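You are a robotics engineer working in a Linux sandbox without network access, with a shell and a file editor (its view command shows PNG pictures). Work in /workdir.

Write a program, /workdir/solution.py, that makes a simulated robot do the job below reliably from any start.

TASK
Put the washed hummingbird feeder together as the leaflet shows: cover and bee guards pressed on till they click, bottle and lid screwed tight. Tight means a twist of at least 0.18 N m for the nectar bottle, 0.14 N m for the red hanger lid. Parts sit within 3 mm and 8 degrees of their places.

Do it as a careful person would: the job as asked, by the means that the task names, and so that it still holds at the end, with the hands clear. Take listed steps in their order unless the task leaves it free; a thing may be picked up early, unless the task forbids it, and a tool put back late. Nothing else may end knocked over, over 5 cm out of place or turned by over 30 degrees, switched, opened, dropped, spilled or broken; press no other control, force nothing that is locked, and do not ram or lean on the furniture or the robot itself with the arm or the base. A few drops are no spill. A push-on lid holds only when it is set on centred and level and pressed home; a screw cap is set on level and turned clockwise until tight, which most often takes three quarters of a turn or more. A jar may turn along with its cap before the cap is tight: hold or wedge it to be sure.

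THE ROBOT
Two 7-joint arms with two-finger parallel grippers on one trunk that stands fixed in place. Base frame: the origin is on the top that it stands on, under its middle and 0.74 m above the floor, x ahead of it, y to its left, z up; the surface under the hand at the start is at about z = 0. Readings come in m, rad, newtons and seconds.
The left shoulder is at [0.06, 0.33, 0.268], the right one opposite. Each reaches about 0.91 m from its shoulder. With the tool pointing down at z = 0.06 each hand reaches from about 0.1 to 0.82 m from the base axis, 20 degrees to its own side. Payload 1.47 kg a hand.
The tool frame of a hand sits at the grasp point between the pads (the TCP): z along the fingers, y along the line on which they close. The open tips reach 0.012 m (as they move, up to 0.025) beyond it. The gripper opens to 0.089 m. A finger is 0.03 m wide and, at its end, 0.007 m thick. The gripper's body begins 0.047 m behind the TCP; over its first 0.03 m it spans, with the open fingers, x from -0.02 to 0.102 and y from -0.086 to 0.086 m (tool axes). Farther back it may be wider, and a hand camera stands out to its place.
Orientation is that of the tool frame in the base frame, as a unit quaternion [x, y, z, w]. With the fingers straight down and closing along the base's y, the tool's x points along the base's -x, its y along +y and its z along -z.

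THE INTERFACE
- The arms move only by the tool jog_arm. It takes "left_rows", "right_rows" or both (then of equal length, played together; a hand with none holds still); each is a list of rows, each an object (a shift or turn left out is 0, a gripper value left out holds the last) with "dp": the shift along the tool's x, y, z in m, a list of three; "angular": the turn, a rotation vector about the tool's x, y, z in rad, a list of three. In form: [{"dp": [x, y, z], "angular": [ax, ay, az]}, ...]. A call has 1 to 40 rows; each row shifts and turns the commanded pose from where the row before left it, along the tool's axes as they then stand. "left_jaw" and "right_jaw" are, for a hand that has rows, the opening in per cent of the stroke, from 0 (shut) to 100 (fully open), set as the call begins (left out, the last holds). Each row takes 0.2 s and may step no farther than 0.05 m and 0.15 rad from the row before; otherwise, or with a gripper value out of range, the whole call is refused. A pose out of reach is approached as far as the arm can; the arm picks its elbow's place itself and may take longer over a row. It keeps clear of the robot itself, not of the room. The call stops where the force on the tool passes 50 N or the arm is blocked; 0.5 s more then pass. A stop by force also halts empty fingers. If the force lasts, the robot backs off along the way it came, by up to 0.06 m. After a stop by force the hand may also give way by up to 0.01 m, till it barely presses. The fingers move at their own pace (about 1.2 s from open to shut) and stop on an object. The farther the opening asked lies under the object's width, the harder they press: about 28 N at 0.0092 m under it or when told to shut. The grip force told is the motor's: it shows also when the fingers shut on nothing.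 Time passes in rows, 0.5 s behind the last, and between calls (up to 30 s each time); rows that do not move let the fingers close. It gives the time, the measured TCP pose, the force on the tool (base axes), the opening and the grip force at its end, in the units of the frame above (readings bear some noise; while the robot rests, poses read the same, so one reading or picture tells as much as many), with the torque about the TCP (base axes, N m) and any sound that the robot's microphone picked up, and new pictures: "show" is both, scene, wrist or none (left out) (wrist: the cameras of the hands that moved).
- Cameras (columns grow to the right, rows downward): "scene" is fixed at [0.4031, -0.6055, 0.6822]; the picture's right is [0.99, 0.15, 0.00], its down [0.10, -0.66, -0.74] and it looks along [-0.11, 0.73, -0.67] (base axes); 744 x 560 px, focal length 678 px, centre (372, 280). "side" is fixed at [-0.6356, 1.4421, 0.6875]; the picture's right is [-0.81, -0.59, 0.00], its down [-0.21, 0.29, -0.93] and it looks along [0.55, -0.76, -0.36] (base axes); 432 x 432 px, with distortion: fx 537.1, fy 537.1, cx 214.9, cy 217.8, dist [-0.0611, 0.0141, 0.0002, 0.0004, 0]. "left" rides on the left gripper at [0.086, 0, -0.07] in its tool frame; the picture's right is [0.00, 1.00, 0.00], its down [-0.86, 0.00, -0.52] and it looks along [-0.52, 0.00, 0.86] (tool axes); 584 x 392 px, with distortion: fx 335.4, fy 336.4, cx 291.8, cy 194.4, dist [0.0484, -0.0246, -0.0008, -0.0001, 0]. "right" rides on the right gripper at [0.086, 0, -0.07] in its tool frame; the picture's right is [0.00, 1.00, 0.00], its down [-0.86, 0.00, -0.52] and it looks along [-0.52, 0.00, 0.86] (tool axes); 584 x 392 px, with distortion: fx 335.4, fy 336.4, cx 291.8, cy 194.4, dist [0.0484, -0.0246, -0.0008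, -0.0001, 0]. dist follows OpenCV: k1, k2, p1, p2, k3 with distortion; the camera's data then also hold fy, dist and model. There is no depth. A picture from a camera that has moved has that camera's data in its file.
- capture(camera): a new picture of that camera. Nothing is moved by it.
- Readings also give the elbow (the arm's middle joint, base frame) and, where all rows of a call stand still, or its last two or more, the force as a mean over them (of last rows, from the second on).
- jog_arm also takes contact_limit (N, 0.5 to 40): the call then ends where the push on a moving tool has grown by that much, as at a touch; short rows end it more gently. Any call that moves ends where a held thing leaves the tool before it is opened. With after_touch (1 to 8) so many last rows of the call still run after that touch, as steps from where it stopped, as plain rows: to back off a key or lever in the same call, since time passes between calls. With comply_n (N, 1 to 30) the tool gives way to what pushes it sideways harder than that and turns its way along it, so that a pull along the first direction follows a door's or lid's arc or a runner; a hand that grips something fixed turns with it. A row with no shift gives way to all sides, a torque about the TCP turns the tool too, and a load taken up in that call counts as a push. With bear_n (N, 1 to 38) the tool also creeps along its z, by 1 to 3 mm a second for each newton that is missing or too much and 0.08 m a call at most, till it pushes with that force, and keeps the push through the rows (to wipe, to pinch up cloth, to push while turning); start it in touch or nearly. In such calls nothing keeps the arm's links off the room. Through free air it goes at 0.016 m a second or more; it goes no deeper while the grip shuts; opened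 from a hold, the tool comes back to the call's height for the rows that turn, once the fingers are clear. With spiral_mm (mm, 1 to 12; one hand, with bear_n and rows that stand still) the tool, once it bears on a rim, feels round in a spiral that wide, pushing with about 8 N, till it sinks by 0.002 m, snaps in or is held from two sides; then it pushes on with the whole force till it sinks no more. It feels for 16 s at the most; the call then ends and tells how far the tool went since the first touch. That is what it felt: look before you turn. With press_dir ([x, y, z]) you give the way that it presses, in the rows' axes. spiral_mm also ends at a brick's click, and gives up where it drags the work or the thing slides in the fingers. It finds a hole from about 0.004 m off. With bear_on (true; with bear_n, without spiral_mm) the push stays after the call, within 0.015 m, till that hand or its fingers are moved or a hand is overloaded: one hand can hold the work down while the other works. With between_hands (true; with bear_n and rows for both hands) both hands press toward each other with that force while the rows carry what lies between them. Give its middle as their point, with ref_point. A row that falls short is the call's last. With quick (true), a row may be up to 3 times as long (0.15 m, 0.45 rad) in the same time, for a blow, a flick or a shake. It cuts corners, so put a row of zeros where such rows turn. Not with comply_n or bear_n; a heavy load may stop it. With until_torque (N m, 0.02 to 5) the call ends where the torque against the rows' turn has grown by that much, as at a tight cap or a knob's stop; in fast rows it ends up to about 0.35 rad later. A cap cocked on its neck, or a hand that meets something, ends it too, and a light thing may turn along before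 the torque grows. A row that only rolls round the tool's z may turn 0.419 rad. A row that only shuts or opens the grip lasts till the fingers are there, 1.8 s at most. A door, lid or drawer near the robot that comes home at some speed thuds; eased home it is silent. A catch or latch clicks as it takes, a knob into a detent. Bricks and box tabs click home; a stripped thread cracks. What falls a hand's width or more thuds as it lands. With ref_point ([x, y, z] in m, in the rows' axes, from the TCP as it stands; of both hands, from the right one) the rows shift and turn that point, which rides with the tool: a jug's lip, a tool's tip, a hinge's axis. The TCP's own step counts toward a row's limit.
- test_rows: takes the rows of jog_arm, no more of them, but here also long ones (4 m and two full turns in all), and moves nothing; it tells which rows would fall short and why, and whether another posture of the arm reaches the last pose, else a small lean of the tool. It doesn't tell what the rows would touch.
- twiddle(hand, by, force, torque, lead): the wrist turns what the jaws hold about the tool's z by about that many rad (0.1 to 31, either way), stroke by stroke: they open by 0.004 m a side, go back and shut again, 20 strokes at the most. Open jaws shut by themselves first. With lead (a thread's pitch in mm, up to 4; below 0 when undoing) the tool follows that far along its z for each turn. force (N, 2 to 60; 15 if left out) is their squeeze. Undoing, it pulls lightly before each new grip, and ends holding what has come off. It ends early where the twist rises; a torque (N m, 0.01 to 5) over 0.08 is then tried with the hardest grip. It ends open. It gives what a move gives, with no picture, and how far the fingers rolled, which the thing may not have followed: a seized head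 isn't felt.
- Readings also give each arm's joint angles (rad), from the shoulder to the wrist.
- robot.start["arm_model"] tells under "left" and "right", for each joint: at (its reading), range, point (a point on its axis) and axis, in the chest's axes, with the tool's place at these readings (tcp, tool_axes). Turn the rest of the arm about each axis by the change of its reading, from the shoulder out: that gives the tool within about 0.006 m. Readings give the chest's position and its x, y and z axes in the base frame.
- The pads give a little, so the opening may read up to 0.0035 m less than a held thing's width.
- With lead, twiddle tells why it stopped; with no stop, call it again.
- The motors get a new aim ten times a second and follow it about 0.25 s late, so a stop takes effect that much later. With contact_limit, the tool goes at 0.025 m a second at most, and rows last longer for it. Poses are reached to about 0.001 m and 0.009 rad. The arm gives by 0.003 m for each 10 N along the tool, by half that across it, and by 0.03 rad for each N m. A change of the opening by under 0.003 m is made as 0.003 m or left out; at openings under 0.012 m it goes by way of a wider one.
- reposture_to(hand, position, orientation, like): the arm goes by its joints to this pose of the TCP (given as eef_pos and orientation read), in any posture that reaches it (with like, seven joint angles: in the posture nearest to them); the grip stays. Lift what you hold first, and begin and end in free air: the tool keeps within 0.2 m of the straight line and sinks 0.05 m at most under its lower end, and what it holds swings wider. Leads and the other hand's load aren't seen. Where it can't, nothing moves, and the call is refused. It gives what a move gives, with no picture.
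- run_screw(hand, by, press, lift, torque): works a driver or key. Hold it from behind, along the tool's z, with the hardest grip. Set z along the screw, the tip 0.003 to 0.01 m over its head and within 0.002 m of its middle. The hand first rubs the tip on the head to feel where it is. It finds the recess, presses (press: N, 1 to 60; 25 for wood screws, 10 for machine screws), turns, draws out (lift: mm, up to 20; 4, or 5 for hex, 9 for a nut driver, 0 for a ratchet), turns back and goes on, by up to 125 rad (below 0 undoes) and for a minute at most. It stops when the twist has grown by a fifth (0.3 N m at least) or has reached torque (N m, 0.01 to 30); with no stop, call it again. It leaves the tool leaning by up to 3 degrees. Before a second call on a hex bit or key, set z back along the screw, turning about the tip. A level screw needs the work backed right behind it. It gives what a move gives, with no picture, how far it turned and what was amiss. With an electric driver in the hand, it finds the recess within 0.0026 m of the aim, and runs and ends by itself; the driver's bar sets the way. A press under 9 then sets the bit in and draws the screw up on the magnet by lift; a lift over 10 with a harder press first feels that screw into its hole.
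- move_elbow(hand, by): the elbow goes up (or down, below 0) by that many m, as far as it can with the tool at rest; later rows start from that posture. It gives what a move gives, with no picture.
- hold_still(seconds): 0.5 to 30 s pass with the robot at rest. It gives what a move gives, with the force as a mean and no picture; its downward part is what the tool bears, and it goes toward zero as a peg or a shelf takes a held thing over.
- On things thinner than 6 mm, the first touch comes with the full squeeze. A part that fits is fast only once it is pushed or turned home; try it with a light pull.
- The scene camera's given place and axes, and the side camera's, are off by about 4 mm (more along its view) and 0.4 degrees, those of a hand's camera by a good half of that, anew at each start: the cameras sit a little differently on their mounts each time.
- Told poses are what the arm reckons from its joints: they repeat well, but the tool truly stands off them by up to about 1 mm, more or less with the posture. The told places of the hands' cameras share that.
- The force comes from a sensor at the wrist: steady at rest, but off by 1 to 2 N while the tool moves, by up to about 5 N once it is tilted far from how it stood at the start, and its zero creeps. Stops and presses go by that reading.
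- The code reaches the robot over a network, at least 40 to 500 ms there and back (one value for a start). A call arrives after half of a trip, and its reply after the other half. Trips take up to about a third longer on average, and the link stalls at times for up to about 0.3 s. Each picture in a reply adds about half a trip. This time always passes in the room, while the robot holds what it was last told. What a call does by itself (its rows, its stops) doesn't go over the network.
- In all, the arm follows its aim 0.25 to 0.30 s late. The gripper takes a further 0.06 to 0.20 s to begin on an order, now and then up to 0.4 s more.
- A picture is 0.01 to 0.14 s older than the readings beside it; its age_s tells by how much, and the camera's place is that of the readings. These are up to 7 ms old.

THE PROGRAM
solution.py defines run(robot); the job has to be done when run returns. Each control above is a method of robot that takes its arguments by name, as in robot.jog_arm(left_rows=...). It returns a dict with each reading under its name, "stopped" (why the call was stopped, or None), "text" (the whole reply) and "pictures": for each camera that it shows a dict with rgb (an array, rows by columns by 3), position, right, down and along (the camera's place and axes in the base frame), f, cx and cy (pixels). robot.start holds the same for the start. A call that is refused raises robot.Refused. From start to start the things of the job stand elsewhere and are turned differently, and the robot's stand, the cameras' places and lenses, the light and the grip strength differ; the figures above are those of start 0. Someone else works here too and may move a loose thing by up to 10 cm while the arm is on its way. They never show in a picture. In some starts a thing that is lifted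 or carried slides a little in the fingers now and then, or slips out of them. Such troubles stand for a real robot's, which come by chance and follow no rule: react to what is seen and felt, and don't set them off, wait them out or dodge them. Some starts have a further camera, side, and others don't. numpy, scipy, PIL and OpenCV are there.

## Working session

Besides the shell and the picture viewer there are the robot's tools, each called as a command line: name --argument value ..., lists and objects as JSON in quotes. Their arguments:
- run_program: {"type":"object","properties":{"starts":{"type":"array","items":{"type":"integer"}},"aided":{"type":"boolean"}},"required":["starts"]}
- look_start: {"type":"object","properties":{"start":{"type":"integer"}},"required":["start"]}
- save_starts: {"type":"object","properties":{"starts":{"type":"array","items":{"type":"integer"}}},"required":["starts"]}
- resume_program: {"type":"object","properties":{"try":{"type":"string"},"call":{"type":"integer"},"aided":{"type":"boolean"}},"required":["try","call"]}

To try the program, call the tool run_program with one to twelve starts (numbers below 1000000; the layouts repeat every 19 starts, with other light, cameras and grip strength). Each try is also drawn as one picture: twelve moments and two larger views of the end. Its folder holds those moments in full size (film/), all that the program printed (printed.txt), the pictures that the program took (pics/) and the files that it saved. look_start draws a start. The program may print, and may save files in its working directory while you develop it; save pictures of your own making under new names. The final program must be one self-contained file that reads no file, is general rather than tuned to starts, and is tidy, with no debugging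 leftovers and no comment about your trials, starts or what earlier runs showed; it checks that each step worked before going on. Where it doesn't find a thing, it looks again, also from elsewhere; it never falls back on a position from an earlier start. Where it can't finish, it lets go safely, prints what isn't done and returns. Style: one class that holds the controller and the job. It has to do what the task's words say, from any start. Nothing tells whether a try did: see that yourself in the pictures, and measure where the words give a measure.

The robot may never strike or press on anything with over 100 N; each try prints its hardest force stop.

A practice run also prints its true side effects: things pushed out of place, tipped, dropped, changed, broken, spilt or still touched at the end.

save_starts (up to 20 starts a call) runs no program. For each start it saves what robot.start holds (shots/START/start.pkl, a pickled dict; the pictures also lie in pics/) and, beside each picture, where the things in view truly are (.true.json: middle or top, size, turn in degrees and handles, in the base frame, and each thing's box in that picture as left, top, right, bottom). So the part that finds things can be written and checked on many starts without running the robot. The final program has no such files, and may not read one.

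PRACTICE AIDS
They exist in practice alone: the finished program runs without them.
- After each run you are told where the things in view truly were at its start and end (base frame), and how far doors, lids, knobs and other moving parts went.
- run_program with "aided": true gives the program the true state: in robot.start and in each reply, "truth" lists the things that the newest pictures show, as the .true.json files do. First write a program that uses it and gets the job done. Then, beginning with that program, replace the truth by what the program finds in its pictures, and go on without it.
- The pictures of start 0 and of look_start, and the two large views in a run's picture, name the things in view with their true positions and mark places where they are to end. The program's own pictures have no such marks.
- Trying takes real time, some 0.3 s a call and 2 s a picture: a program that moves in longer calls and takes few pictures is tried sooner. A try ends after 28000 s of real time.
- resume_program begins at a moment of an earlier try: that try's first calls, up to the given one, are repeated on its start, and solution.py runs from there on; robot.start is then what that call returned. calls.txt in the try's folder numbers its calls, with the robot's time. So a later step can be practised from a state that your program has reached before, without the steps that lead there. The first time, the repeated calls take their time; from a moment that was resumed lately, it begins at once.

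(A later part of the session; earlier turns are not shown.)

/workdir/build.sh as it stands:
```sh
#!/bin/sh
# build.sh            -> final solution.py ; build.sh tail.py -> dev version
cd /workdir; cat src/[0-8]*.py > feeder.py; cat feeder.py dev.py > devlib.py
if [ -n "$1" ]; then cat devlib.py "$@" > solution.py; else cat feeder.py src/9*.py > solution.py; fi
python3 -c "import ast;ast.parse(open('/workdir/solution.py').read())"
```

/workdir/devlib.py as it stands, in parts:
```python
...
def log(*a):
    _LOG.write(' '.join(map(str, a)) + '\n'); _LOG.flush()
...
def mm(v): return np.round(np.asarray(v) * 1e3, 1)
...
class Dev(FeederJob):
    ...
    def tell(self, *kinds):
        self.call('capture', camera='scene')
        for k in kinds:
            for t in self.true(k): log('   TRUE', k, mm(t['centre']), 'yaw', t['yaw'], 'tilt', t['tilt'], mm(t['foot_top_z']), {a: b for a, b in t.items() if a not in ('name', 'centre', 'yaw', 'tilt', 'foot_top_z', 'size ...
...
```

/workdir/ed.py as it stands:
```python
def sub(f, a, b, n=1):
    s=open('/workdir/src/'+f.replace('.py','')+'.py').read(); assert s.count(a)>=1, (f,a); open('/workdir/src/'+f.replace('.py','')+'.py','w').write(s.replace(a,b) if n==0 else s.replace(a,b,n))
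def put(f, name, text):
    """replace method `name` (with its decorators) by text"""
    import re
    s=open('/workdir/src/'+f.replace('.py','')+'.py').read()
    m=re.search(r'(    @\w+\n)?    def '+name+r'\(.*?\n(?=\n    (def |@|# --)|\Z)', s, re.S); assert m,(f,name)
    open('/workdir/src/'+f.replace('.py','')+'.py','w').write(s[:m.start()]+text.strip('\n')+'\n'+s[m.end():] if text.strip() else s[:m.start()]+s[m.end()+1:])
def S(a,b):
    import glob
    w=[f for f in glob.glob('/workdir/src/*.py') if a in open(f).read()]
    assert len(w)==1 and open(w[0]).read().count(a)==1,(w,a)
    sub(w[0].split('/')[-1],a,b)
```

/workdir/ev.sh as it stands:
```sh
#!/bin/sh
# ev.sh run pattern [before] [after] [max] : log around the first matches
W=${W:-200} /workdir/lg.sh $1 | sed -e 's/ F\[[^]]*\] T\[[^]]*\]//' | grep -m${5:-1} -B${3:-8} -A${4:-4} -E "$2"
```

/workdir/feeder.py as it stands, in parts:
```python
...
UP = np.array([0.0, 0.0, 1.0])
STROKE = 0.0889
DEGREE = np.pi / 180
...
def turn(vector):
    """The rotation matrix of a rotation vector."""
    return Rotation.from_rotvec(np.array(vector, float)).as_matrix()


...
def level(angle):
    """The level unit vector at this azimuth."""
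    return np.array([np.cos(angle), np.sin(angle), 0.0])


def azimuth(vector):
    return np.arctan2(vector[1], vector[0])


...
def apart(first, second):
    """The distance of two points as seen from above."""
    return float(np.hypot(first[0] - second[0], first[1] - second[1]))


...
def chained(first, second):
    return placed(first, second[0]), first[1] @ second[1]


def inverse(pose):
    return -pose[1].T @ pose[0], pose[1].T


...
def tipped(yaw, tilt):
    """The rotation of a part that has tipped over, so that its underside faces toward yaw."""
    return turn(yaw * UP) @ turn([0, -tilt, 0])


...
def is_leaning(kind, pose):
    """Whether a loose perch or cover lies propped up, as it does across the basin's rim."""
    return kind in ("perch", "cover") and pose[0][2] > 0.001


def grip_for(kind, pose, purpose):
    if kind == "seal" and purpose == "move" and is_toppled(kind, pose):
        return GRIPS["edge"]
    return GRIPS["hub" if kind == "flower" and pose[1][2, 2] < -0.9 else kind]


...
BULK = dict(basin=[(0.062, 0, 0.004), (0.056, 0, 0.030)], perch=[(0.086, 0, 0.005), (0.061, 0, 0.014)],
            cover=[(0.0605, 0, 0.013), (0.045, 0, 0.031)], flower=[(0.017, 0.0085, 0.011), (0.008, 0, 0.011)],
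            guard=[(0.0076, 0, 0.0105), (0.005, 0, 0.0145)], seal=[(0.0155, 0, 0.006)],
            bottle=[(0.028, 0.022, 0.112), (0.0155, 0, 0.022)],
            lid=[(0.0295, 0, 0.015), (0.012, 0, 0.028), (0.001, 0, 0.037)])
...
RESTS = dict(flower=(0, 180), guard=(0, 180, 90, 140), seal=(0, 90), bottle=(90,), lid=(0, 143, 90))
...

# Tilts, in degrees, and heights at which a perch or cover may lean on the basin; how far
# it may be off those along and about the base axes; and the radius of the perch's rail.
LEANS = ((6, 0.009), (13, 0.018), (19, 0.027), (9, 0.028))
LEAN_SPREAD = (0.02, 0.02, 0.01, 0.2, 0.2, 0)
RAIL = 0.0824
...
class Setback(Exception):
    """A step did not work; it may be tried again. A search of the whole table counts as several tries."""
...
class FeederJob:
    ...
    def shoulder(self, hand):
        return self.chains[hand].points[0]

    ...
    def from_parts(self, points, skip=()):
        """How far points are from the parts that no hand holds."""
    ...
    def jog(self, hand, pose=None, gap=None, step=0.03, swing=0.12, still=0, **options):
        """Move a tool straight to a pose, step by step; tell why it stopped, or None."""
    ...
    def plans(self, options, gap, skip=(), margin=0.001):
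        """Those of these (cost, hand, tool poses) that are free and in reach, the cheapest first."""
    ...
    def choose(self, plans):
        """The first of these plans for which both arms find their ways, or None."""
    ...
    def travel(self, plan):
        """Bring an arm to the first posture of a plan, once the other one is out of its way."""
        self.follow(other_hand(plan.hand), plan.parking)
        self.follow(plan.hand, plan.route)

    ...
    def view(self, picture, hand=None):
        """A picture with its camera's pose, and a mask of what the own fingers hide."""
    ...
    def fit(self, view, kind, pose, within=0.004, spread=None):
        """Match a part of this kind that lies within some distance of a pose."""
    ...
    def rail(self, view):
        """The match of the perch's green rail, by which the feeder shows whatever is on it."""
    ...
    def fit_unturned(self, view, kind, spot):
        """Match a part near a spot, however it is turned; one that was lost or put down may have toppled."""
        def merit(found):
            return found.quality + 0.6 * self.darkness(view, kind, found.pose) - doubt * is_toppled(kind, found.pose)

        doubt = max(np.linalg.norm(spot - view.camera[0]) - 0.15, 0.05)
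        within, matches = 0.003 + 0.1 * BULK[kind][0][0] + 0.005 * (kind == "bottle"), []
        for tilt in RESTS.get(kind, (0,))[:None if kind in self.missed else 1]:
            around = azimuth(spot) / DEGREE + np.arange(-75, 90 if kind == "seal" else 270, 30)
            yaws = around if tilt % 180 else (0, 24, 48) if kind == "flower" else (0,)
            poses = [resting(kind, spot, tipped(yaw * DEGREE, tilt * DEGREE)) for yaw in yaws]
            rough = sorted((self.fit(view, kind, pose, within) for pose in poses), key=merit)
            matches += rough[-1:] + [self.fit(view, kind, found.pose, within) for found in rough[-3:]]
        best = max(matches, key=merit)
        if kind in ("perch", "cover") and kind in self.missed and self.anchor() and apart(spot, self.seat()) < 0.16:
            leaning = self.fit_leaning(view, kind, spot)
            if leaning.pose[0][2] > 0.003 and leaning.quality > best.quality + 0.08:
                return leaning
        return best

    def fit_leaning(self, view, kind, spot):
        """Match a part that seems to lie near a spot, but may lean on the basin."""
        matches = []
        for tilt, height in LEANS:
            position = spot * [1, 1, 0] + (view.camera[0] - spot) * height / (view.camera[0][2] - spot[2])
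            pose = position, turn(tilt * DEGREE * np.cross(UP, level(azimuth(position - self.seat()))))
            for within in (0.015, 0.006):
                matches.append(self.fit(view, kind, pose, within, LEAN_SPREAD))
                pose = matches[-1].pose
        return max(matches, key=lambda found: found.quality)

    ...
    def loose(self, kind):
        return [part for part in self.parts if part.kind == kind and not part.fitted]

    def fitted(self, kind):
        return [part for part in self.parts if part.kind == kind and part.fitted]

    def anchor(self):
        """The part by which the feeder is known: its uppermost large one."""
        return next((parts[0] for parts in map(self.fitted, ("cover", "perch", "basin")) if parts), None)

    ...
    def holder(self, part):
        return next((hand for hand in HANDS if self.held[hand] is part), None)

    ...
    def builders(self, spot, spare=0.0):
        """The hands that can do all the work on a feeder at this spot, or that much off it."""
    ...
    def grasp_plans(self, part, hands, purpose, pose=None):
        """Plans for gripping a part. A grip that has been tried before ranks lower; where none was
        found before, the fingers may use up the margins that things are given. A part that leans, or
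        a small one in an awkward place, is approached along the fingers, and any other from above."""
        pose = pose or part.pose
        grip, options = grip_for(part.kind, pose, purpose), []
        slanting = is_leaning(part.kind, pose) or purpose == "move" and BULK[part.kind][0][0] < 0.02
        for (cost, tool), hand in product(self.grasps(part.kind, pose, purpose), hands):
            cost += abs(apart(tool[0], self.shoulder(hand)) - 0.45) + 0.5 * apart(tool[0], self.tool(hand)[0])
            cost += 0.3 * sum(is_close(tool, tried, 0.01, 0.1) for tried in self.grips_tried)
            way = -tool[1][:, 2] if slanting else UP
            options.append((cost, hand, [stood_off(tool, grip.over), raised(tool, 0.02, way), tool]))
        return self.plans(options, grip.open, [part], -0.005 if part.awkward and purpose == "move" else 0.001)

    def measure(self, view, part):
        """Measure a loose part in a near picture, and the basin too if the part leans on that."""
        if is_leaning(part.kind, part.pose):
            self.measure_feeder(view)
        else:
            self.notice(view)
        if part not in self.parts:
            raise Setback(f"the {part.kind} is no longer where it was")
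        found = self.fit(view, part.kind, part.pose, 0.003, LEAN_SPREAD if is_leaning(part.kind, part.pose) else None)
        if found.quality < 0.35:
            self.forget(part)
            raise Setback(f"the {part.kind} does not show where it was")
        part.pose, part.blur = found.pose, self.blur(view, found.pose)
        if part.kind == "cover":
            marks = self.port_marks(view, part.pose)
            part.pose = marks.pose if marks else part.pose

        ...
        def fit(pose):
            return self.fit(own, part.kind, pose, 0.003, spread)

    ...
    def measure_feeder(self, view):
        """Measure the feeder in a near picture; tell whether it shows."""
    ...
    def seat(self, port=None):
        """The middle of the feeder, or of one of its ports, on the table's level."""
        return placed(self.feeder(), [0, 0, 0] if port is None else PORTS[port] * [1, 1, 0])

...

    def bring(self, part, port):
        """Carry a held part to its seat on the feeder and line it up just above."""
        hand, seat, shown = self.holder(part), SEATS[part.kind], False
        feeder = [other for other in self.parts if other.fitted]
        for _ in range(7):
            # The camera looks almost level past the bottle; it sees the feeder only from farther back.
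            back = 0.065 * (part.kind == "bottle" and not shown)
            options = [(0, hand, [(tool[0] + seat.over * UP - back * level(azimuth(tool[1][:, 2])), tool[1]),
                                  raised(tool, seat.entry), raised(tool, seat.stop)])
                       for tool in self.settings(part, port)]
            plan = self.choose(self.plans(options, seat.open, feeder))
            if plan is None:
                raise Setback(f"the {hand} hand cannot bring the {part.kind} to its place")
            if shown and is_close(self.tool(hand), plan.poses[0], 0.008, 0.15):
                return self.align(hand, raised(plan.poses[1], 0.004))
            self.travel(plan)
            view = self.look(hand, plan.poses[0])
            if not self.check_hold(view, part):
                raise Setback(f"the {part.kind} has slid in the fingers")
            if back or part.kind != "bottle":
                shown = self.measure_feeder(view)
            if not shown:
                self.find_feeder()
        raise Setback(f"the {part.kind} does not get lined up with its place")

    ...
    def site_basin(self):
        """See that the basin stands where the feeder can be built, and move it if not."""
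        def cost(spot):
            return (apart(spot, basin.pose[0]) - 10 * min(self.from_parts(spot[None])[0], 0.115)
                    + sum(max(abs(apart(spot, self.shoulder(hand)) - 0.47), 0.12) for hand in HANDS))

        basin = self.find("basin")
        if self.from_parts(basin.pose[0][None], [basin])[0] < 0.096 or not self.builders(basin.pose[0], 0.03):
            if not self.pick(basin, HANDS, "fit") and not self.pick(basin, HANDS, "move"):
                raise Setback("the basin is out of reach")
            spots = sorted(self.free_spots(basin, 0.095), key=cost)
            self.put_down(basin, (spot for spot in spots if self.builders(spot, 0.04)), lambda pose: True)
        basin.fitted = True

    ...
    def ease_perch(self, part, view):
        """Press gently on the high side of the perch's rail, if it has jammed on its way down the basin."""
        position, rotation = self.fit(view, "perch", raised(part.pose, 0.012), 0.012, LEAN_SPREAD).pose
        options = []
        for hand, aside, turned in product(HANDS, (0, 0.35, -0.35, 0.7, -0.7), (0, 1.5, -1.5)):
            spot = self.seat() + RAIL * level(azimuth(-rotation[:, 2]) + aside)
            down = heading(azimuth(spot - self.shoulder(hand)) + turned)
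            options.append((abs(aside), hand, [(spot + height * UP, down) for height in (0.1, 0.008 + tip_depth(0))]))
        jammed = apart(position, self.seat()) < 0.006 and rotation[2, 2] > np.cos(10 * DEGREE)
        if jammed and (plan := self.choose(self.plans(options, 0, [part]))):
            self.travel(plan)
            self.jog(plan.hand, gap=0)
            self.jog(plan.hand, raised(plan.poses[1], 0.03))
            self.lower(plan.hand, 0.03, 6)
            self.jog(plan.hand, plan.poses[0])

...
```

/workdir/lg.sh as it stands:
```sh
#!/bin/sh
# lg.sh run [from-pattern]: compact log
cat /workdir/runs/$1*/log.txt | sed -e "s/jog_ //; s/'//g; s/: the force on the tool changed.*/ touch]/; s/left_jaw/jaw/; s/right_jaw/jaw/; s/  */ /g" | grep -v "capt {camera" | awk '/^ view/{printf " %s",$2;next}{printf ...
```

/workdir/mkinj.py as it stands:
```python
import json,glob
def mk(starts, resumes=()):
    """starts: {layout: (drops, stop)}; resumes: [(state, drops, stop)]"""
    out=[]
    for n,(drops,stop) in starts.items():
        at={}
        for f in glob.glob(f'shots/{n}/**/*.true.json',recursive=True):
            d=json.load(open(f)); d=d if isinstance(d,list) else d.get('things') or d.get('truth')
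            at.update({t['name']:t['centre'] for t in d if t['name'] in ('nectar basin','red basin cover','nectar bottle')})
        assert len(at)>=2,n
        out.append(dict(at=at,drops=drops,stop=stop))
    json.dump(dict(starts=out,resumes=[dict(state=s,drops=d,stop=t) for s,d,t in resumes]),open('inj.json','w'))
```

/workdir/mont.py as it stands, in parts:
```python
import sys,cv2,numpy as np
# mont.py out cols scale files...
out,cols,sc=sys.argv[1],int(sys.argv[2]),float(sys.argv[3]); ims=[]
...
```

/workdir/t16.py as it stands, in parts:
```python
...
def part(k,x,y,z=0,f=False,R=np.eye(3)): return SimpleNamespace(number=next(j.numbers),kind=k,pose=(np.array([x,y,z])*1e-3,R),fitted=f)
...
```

```bash
cd /workdir && W=170 ./ev.sh 061_start2 "## DROP" 0 50 | cut -c1-150; echo; W=170 ./ev.sh 061_start15 "slipped" 8 45 | cut -c1-150
```

```text
## DROP perch 4 90 [420.9 305.1 0. ]
 TRUE perch [421. 307. 24.] yaw 55.0 tilt 12 [-5. 53.] 
 FORGET perch [195.5 508.6 0. ] r[0. 0. 0.]
 attach perch [420.9 305.1 3.5] r[0. 0. 0.] true-own [ 0.1 1.9 -8.5] yaw 55.0 tilt 12
43 t86 {jaw: 15.75} l [405.2 364.9 96.5] yaw15 z[ 0.1 -0.1] gap14.0/0.0 
44 t88 l [405.5 364.9 142.2] yaw15 z[ 0.1 -0.1] gap14.0/0.1 
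45 t90 {jaw: 100.0} l [405.7 364.9 142.1] yaw15 z[ 0.1 -0.1] gap88.4/0.0 
46 t91 l [405.7 364.9 142.1] yaw15 z[ 0.1 -0.1] gap88.4/0.0  v015
 feeder perch [420.8 305.3 3.5] r[0. 0. 0.] true-own [ 0.2 1.7 -8.5] yaw 55.0 tilt 12
 NOT SEATED perch
47 t94 l [405.3 364.7 171.7] yaw15 z[ 0.1 -0.1] gap88.4/0.0  v016
 feeder perch [420.7 305.2 3.5] r[0. 0. 0.] true-own [ 0.3 1.8 -8.5] yaw 55.0 tilt 12
 NOT SEATED perch
48 t97 l [405.3 364.9 201.9] yaw15 z[ 0.1 -0.1] gap88.4/0.1  v017
 feeder perch [420.8 305.2 3.5] r[0. 0. 0.] true-own [ 0.2 1.8 -8.5] yaw 55.0 tilt 12
 NOT SEATED perch
 FORGET perch [420.8 305.2 3.5] r[0. 0. 0.]
## Setback in placing perch 1 of 1: the perch does not sit in its place v018
 NEW FALSE flower v018 None [ 286.1 -142.8 5. ] q0.77 s1.00 c45 blur21
50 t102 repo l [389.4 284.2 355.5] yaw-8 z[28.5 -4. ] gap88.4/0.0 q[ 0.13 -0.94 0. 2.6 0.01 0.96 -0.01] 
51 t103 l [389.7 284.1 355.7] yaw-8 z[28.3 -4. ] gap88.4/0.0  v019
 NEW true perch v019 left [421.1 306.5 22.2] q0.93 s1.00 c23 blur5
52 t106 repo l [391.6 274.4 160.7] yaw-44 z[-9.7 -8.7] gap88.4/0.1 q[ 0.08 -0.24 -0.01 2.48 0.18 1.07 -0.8 ] 
53 t108 l [391.9 274.8 160.7] yaw-43 z[-9.7 -8.7] gap88.4/0.1  v020
 feeder basin [420.9 305.2 0. ] r[0. 0. 0.] true-own [0.1 0.8 0. ] yaw -14.0 tilt 0
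 measure perch [420.2 305.6 16.8] r[-7.3 9.4 1.3] true-own [ 0.8 1.4 -21.8] yaw 55.0 tilt 12
54 t112 repo l [389.4 308.2 362.8] yaw-4 z[28.7 -1.9] gap88.4/0.1 q[ 0.07 -0.94 -0. 2.58 0. 0.98 -0. ] 
55 t113 l [389.6 308.2 362.1] yaw-4 z[28.6 -2.1] gap88.4/0.0  v021
## Setback in placing perch 1 of 1: the perch is out of reach
56 t118 repo l [420.9 305.5 149.5] yaw-238 z[0. 0.] gap88.4/0.1 q[ 0.04 -0.25 0.03 2.55 0.01 0.85 2.19] 
57 t119 l [420.8 305.6 149.8] yaw-238 z[ 0.1 -0.1] gap88.4/0.1 
 attach perch [420.9 305.2 3.5] r[0. 0. 0.7] true-own [ 0.1 1.8 -8.5] yaw 55.0 tilt 12
58 t120 l [420.8 305.6 149.7] yaw-238 z[ 0.1 -0.1] gap88.4/0.1  v022
 feeder perch [420.4 305.7 3.5] r[0. 0. 0.7] true-own [ 0.6 1.3 -8.5] yaw 55.0 tilt 12
 NOT SEATED perch
59 t123 l [420.4 305.5 179.7] yaw-238 z[ 0.1 -0.1] gap88.4/0.1  v023
 feeder perch [420.4 305.5 3.5] r[0. 0. 0.7] true-own [ 0.6 1.5 -8.5] yaw 55.0 tilt 12
 NOT SEATED perch
60 t126 l [421. 305.8 210. ] yaw-238 z[ 0.1 -0.1] gap88.4/0.0  v024
 feeder perch [420.4 305.6 3.5] r[0. 0. 0.7] true-own [ 0.6 1.4 -8.5] yaw 55.0 tilt 12
 NOT SEATED perch
 FORGET perch [420.4 305.6 3.5] r[0. 0. 0.7]
## Setback in placing perch 1 of 1: the perch does not sit in its place v025
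62 t133 repo l [389.9 284.2 355.7] yaw-8 z[28.1 -4.1] gap88.4/0.0 q[ 0.14 -0.93 -0. 2.59 0. 0.96 -0. ] 
63 t134 l [390. 284.2 355.6] yaw-8 z[28.1 -4.1] gap88.4/0.0  v026
 NEW true perch v026 left [421.1 306.7 22.2] q0.93 s1.00 c24 blur5
64 t138 repo l [392.1 274.7 160.5] yaw-44 z[-9.9 -8.4] gap88.4/0.0 q[ 0.08 -0.23 -0.01 2.47 0.18 1.08 -0.79] 
65 t139 l [392.3 274.4 160.8] yaw-44 z[-9.9 -8.4] gap88.4/0.1  v027
 feeder basin [420.8 305.5 0. ] r[ 0. 0. -0.] true-own [ 0.2 0.5 -0. ] yaw -14.0 tilt 0
 measure perch [420.2 305.8 17.1] r[-7.4 9.5 1.1] true-own [ 0.8 1.2 -22.1] yaw 55.0 tilt 12
66 t143 repo l [389.3 308.1 363. ] yaw-4 z[28.6 -1.9] gap88.4/0.1 q[ 0.07 -0.94 0. 2.57 -0. 0.98 0. ] 

18 t47 l [829.3 119.9 55.4] yaw-8 z[21.3 -2.9] gap3.5/25.2 
19 t49 l [818. 121.4 135.6] yaw-8 z[21.5 -2.9] gap3.5/25.0  v012
 inhand perch d [-1.8 -0.7 4.2] [ 3. -0.9 0.6] q0.85 seen0.47
 hold perch [810. 64. 95.9] r[3.1 0.5 0.6] true-own [ 0. 1. -7.9] yaw 76.0 tilt 4
20 t51 repo l [801.3 100.9 143. ] yaw-6 z[21. -3.7] gap3.5/25.6 q[ 0.3 0.94 0.01 1.01 -0.08 0.82 0.25] 
21 t52 repo l [782.6 80.8 150.2] yaw-6 z[20.5 -4.8] gap3.5/25.3 q[ 0.3 0.87 0.06 1.1 -0.12 0.8 0.31] 
22 t53 repo l [761.4 60.3 156.7] yaw-5 z[20.2 -5.5] gap3.5/25.0 q[ 0.34 0.81 0.06 1.2 -0.12 0.77 0.36] 
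 FORGET perch [820.1 62.7 0. ] r[0. 0. 0.]
## Setback in placing perch 1 of 1: the perch slipped out of the left hand
23 t56 {jaw: 14.74} l [737.7 39.7 162.8] yaw-4 z[19.7 -6.1] gap12.7/0.0  v013
 NEW true perch v013 None [722. 47.1 5. ] q0.51 s1.00 c16 blur26
 NEW FALSE seal v013 None [653.7 6. 5. ] q0.58 s1.00 c10 blur28
25 t61 repo l [694.3 58.4 345.2] yaw-23 z[ 26.3 -11.2] gap12.7/0.1 q[ 0.4 0.35 0. 1.45 -0. 0.81 0. ] 
26 t63 {jaw: 100.0} l [694.2 59.7 346.4] yaw-23 z[ 26.4 -11.2] gap88.8/0.0 
27 t65 l [694.2 59.6 346.2] yaw-23 z[ 26.4 -11.1] gap88.8/0.1  v014
28 t68 repo l [721.7 100.2 132.8] yaw0 z[-0. 0.1] gap88.8/0.1 q[ 0.34 0.99 0. 0.83 -0. 1.33 0.34] 
29 t70 l [720.6 100. 132.1] yaw0 z[-0. 0.1] gap88.8/0.0  v015
 FORGET perch [720.6 42.3 0. ] r[0. 0. 0.]
## Setback in placing perch 1 of 1: the perch does not show where it was v016
 NEW true perch v016 None [722. 47.1 5. ] q0.55 s0.99 c16 blur26
31 t75 repo l [693.4 58.7 345.9] yaw-23 z[ 26.3 -11.1] gap88.8/0.0 q[ 0.39 0.35 0.02 1.46 -0.02 0.82 0.01] 
32 t76 l [693.9 58.5 346. ] yaw-23 z[ 26.2 -11.1] gap88.8/0.0  v017
33 t79 repo l [720.5 99.9 132.5] yaw0 z[-0.1 -0.3] gap88.8/0.0 q[ 0.35 0.98 -0.04 0.84 0.04 1.32 0.32] 
34 t81 l [720.2 100.2 131.9] yaw0 z[-0.1 -0.3] gap88.8/0.0  v018
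 FORGET perch [720.2 42.2 0. ] r[0. 0. 0.]
## Setback in placing perch 1 of 1: the perch is no longer where it was v019
 NEW true perch v019 None [722. 47.1 5. ] q0.52 s0.98 c15 blur26
36 t86 repo l [693.9 59. 345.9] yaw-23 z[ 26.5 -11.1] gap88.8/0.1 q[ 0.38 0.35 0.03 1.46 -0.02 0.81 0.02] 
37 t88 l [693.9 58.9 345.9] yaw-23 z[ 26.5 -11. ] gap88.8/0.1  v020
38 t91 repo l [720.5 100.6 132.2] yaw0 z[0.1 0. ] gap88.8/0.1 q[ 0.35 0.97 -0.04 0.85 0.03 1.32 0.32] 
39 t93 l [720.3 100.4 132.2] yaw0 z[0.1 0. ] gap88.8/0.0  v021
 FORGET seal [642.4 48.5 0. ] r[0. 0. 0.]
 FORGET perch [720.3 42.4 0. ] r[0. 0. 0.]
## Setback in placing perch 1 of 1: the perch does not show where it was v022
 NEW true perch v022 None [721.9 47.2 5. ] q0.52 s0.99 c15 blur26
 NEW FALSE bottle v022 None [618.7 0.5 28. ] q0.57 s0.54 c7 blur27
41 t98 repo l [693.3 59.6 345.5] yaw-23 z[ 26.4 -11. ] gap88.8/0.1 q[ 0.37 0.35 0.04 1.46 -0.03 0.81 0.01] 
42 t99 l [693.7 59.3 345.6] yaw-23 z[ 26.3 -11.1] gap88.8/0.0  v023
 FORGET bottle [664.5 46.6 28. ] r[ 35.2 -84.9 35.2]
43 t103 repo l [720.4 99.8 132. ] yaw0 z[0.2 0.1] gap88.8/0.1 q[ 0.35 0.97 -0.03 0.85 0.02 1.32 0.33] 
44 t104 l [720.4 100.3 132. ] yaw0 z[0.2 0.2] gap88.8/0.1  v024
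 FORGET perch [720.4 42.4 0. ] r[0. 0. 0.]
## Setback in placing perch 1 of 1: the perch does not show where it was v025
 NEW true perch v025 None [722. 47.1 5. ] q0.53 s1.00 c15 blur26
46 t110 repo l [693.9 58.5 346. ] yaw-23 z[ 26.5 -11.1] gap88.8/0.1 q[ 0.36 0.35 0.05 1.46 -0.03 0.81 0.02] 
47 t112 l [694. 58.5 345.7] yaw-23 z[ 26.5 -11.1] gap88.8/0.1  v026
48 t115 repo l [721. 99.9 132.2] yaw0 z[ 0. -0.3] gap88.8/0.0 q[ 0.34 0.98 -0.02 0.84 0.02 1.32 0.33] 
49 t117 l [720.8 99.6 132.3] yaw-0 z[-0. -0.3] gap88.8/0.0  v027
 FORGET perch [720.4 42.2 0. ] r[0. 0. 0.]
## Setback in placing perch 1 of 1: the perch is no longer where it was
## Not done: placing perch 1 of 1, placing cover 1 of 1, placing flower 1 of 4, placing flower 2 of 4, placing flower 3 of 4, placing flower 4 of 4, p
cpu 36.125867457
```

```bash
cd /workdir && python3 mont.py m1 2 1.3 runs/061_start15/v014.png runs/061_start15/v015.png runs/061_start2/v020.png runs/061_start2/v022.png
```

```text
(no output)
```

View /workdir/pics/m1.png

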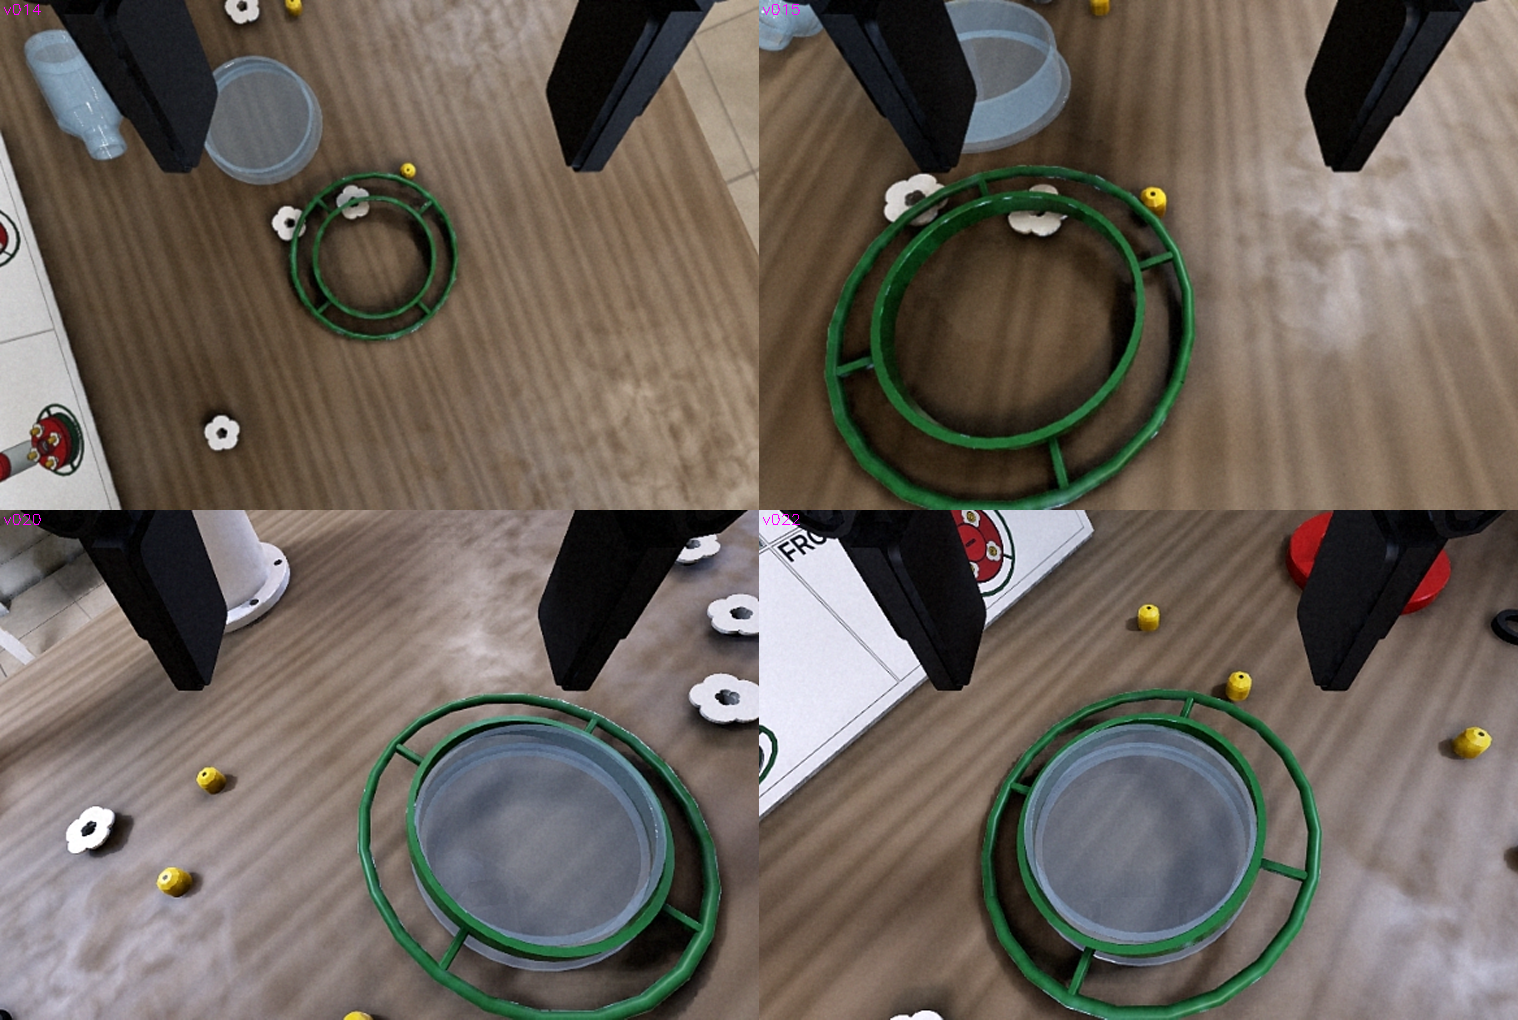

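```bash
cd /workdir && cat > p.py <<'E'
from ed import *
S('''    """Whether a loose perch or cover lies propped up, as it does across the basin's rim."""
    return kind in ("perch", "cover") and pose[0][2] > 0.001
''','''    """Whether a wide, flat part lies propped up, on the basin's rim or on a small part."""
    return kind not in RESTS and pose[0][2] > 0.001
''')
S('''# Tilts, in degrees, and heights at which a perch or cover may lean on the basin; how far
# it may be off those along and about the base axes; and the radius of the perch's rail.
LEANS = ((6, 0.009), (13, 0.018), (19, 0.027), (9, 0.028))
''','''# Tilts, in degrees, and heights at which a perch or cover may lean on the basin; how far a
# leaning part may be off along and about the base axes; and the radius of the perch's rail.
LEANS = ((6, 0.009), (13, 0.018), (19, 0.027), (9, 0.028))
''')
S('''        if kind in ("perch", "cover") and kind in self.missed and self.anchor() and apart(spot, self.seat()) < 0.16:
''','''        if kind not in RESTS and kind in self.missed and not self.fitted(kind):
''')
S('''        """Match a part that seems to lie near a spot, but may lean on the basin."""
        matches = []
        for tilt, height in LEANS:
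            position = spot * [1, 1, 0] + (view.camera[0] - spot) * height / (view.camera[0][2] - spot[2])
            pose = position, turn(tilt * DEGREE * np.cross(UP, level(azimuth(position - self.seat()))))
            for within in (0.015, 0.006):
                matches.append(self.fit(view, kind, pose, within, LEAN_SPREAD))
                pose = matches[-1].pose
''','''        """Match a part that seems to lie near a spot, but may lean on a small part or on the basin."""
        def seen_at(height):
            return spot * [1, 1, 0] + (view.camera[0] - spot) * height / (view.camera[0][2] - spot[2])

        poses, matches = [(seen_at(0.009), tipped(yaw, 0.14) @ turn(-yaw * UP)) for yaw in np.arange(4) * np.pi / 2], []
        if self.anchor() and apart(spot, self.seat()) < 0.16:
            for tilt, height in LEANS:
                away = level(azimuth(seen_at(height) - self.seat()))
                poses.append((seen_at(height), turn(tilt * DEGREE * np.cross(UP, away))))
        for pose in poses:
            for within in (0.015, 0.006):
                matches.append(self.fit(view, kind, pose, within, LEAN_SPREAD))
                pose = matches[-1].pose
''')
S('''        if is_leaning(part.kind, part.pose):
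            self.measure_feeder(view)
''','''        if is_leaning(part.kind, part.pose) and self.anchor() and apart(part.pose[0], self.seat()) < 0.16:
            self.measure_feeder(view)
''')
S('''        jammed = apart(position, self.seat()) < 0.006 and rotation[2, 2] > np.cos(10 * DEGREE)
        if jammed and (plan''','''        if apart(position, self.seat()) < 0.006 and (plan''')
S('''        grip, options = grip_for(part.kind, pose, purpose), []
        slanting = is_leaning(part.kind, pose) or purpose == "move" and BULK[part.kind][0][0] < 0.02
''','''        grip, leaning, options = grip_for(part.kind, pose, purpose), is_leaning(part.kind, pose), []
        slanting = leaning or purpose == "move" and BULK[part.kind][0][0] < 0.02
        margin = -0.005 if part.awkward and purpose == "move" else -0.002 if leaning else 0.001
''')
S('''[part], -0.005 if part.awkward and purpose == "move" else 0.001)''','''[part], margin)''')
S('''        if self.from_parts(basin.pose[0][None], [basin])[0] < 0.096 or not self.builders(basin.pose[0], 0.03):
''','''        crowded = self.from_parts(basin.pose[0][None], [basin])[0] < 0.096 or is_leaning("basin", basin.pose)
        if crowded or not self.builders(basin.pose[0], 0.03):
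''')
s=open('xi.py').read()
s=s.replace('''    def bring(self, part, port):
''','''    def drop_on(self, part):
        kind, other, d, ang = self.drops.pop(0)
        hand = self.holder(part); plan = None
        for o in sorted(self.loose(other), key=lambda o: abs(apart(o.pose[0], self.shoulder(hand)) - .45)):
            spot = o.pose[0] * [1, 1, 0] + d * 1e-3 * level(ang * DEGREE) + 0.06 * UP
            if self.anchor() and apart(spot, self.seat()) < .17: continue
            plan = self.choose(self.plans([(0, hand, [chained((spot, turn(y * UP)), inverse(part.in_hand))]) for y in np.arange(0, 6.2, .5)], .05))
            if plan: break
        self.travel(plan); self.jog(hand, plan.poses[0])
        log('## DROP', kind, other, d, ang, mm(spot))
        self.let_go(hand, part)
    def let_go(self, hand, part):
        self.robot.jog_arm(**{hand + '_rows': [dict(dp=[0, 0, 0])], hand + '_jaw': min(100, (part.grip.width + .014) / STROKE * 100)})
        self.robot.jog_arm(**{hand + '_rows': [dict(dp=[0, 0, 0])] * 4}); self.n += 2
        self.tell(part.kind)
        self.jog(hand, gap=0)
        raise Setback('drop did not register')
    def put_down(self, part, *a, **k):
        if self.drops and self.drops[0][0] == part.kind == 'basin': self.drop_on(part)
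        return super().put_down(part, *a, **k)
    def bring(self, part, port):
        if self.drops and self.drops[0][0] == part.kind and isinstance(self.drops[0][1], str): self.drop_on(part)
''',1)
open('xi.py','w').write(s)
from mkinj import mk
mk({2:([['perch',4,90],['cover','flower',35,200]],'cover'),
    15:([['perch','guard',58,130],['cover','guard',30,0]],'cover'),
    18:([['basin','flower',35,0],['perch','flower',60,100],['cover','seal',45,100]],'cover'),
    16:([['basin','guard',30,120],['perch','seal',60,200],['cover','flower',10,300]],'cover'),
    1:([['basin','seal',20,250],['perch','lid',60,30],['cover','lid',50,140]],'cover'),
    6:([['perch','bottle',50,30],['cover','flower',55,0]],'cover'),
    10:([['perch','cover',90,60],['cover','guard',5,0]],'cover')})
E
python3 p.py && ./build.sh xr.py xi.py; awk 'length>120' feeder.py
```

```text
(no output)
```

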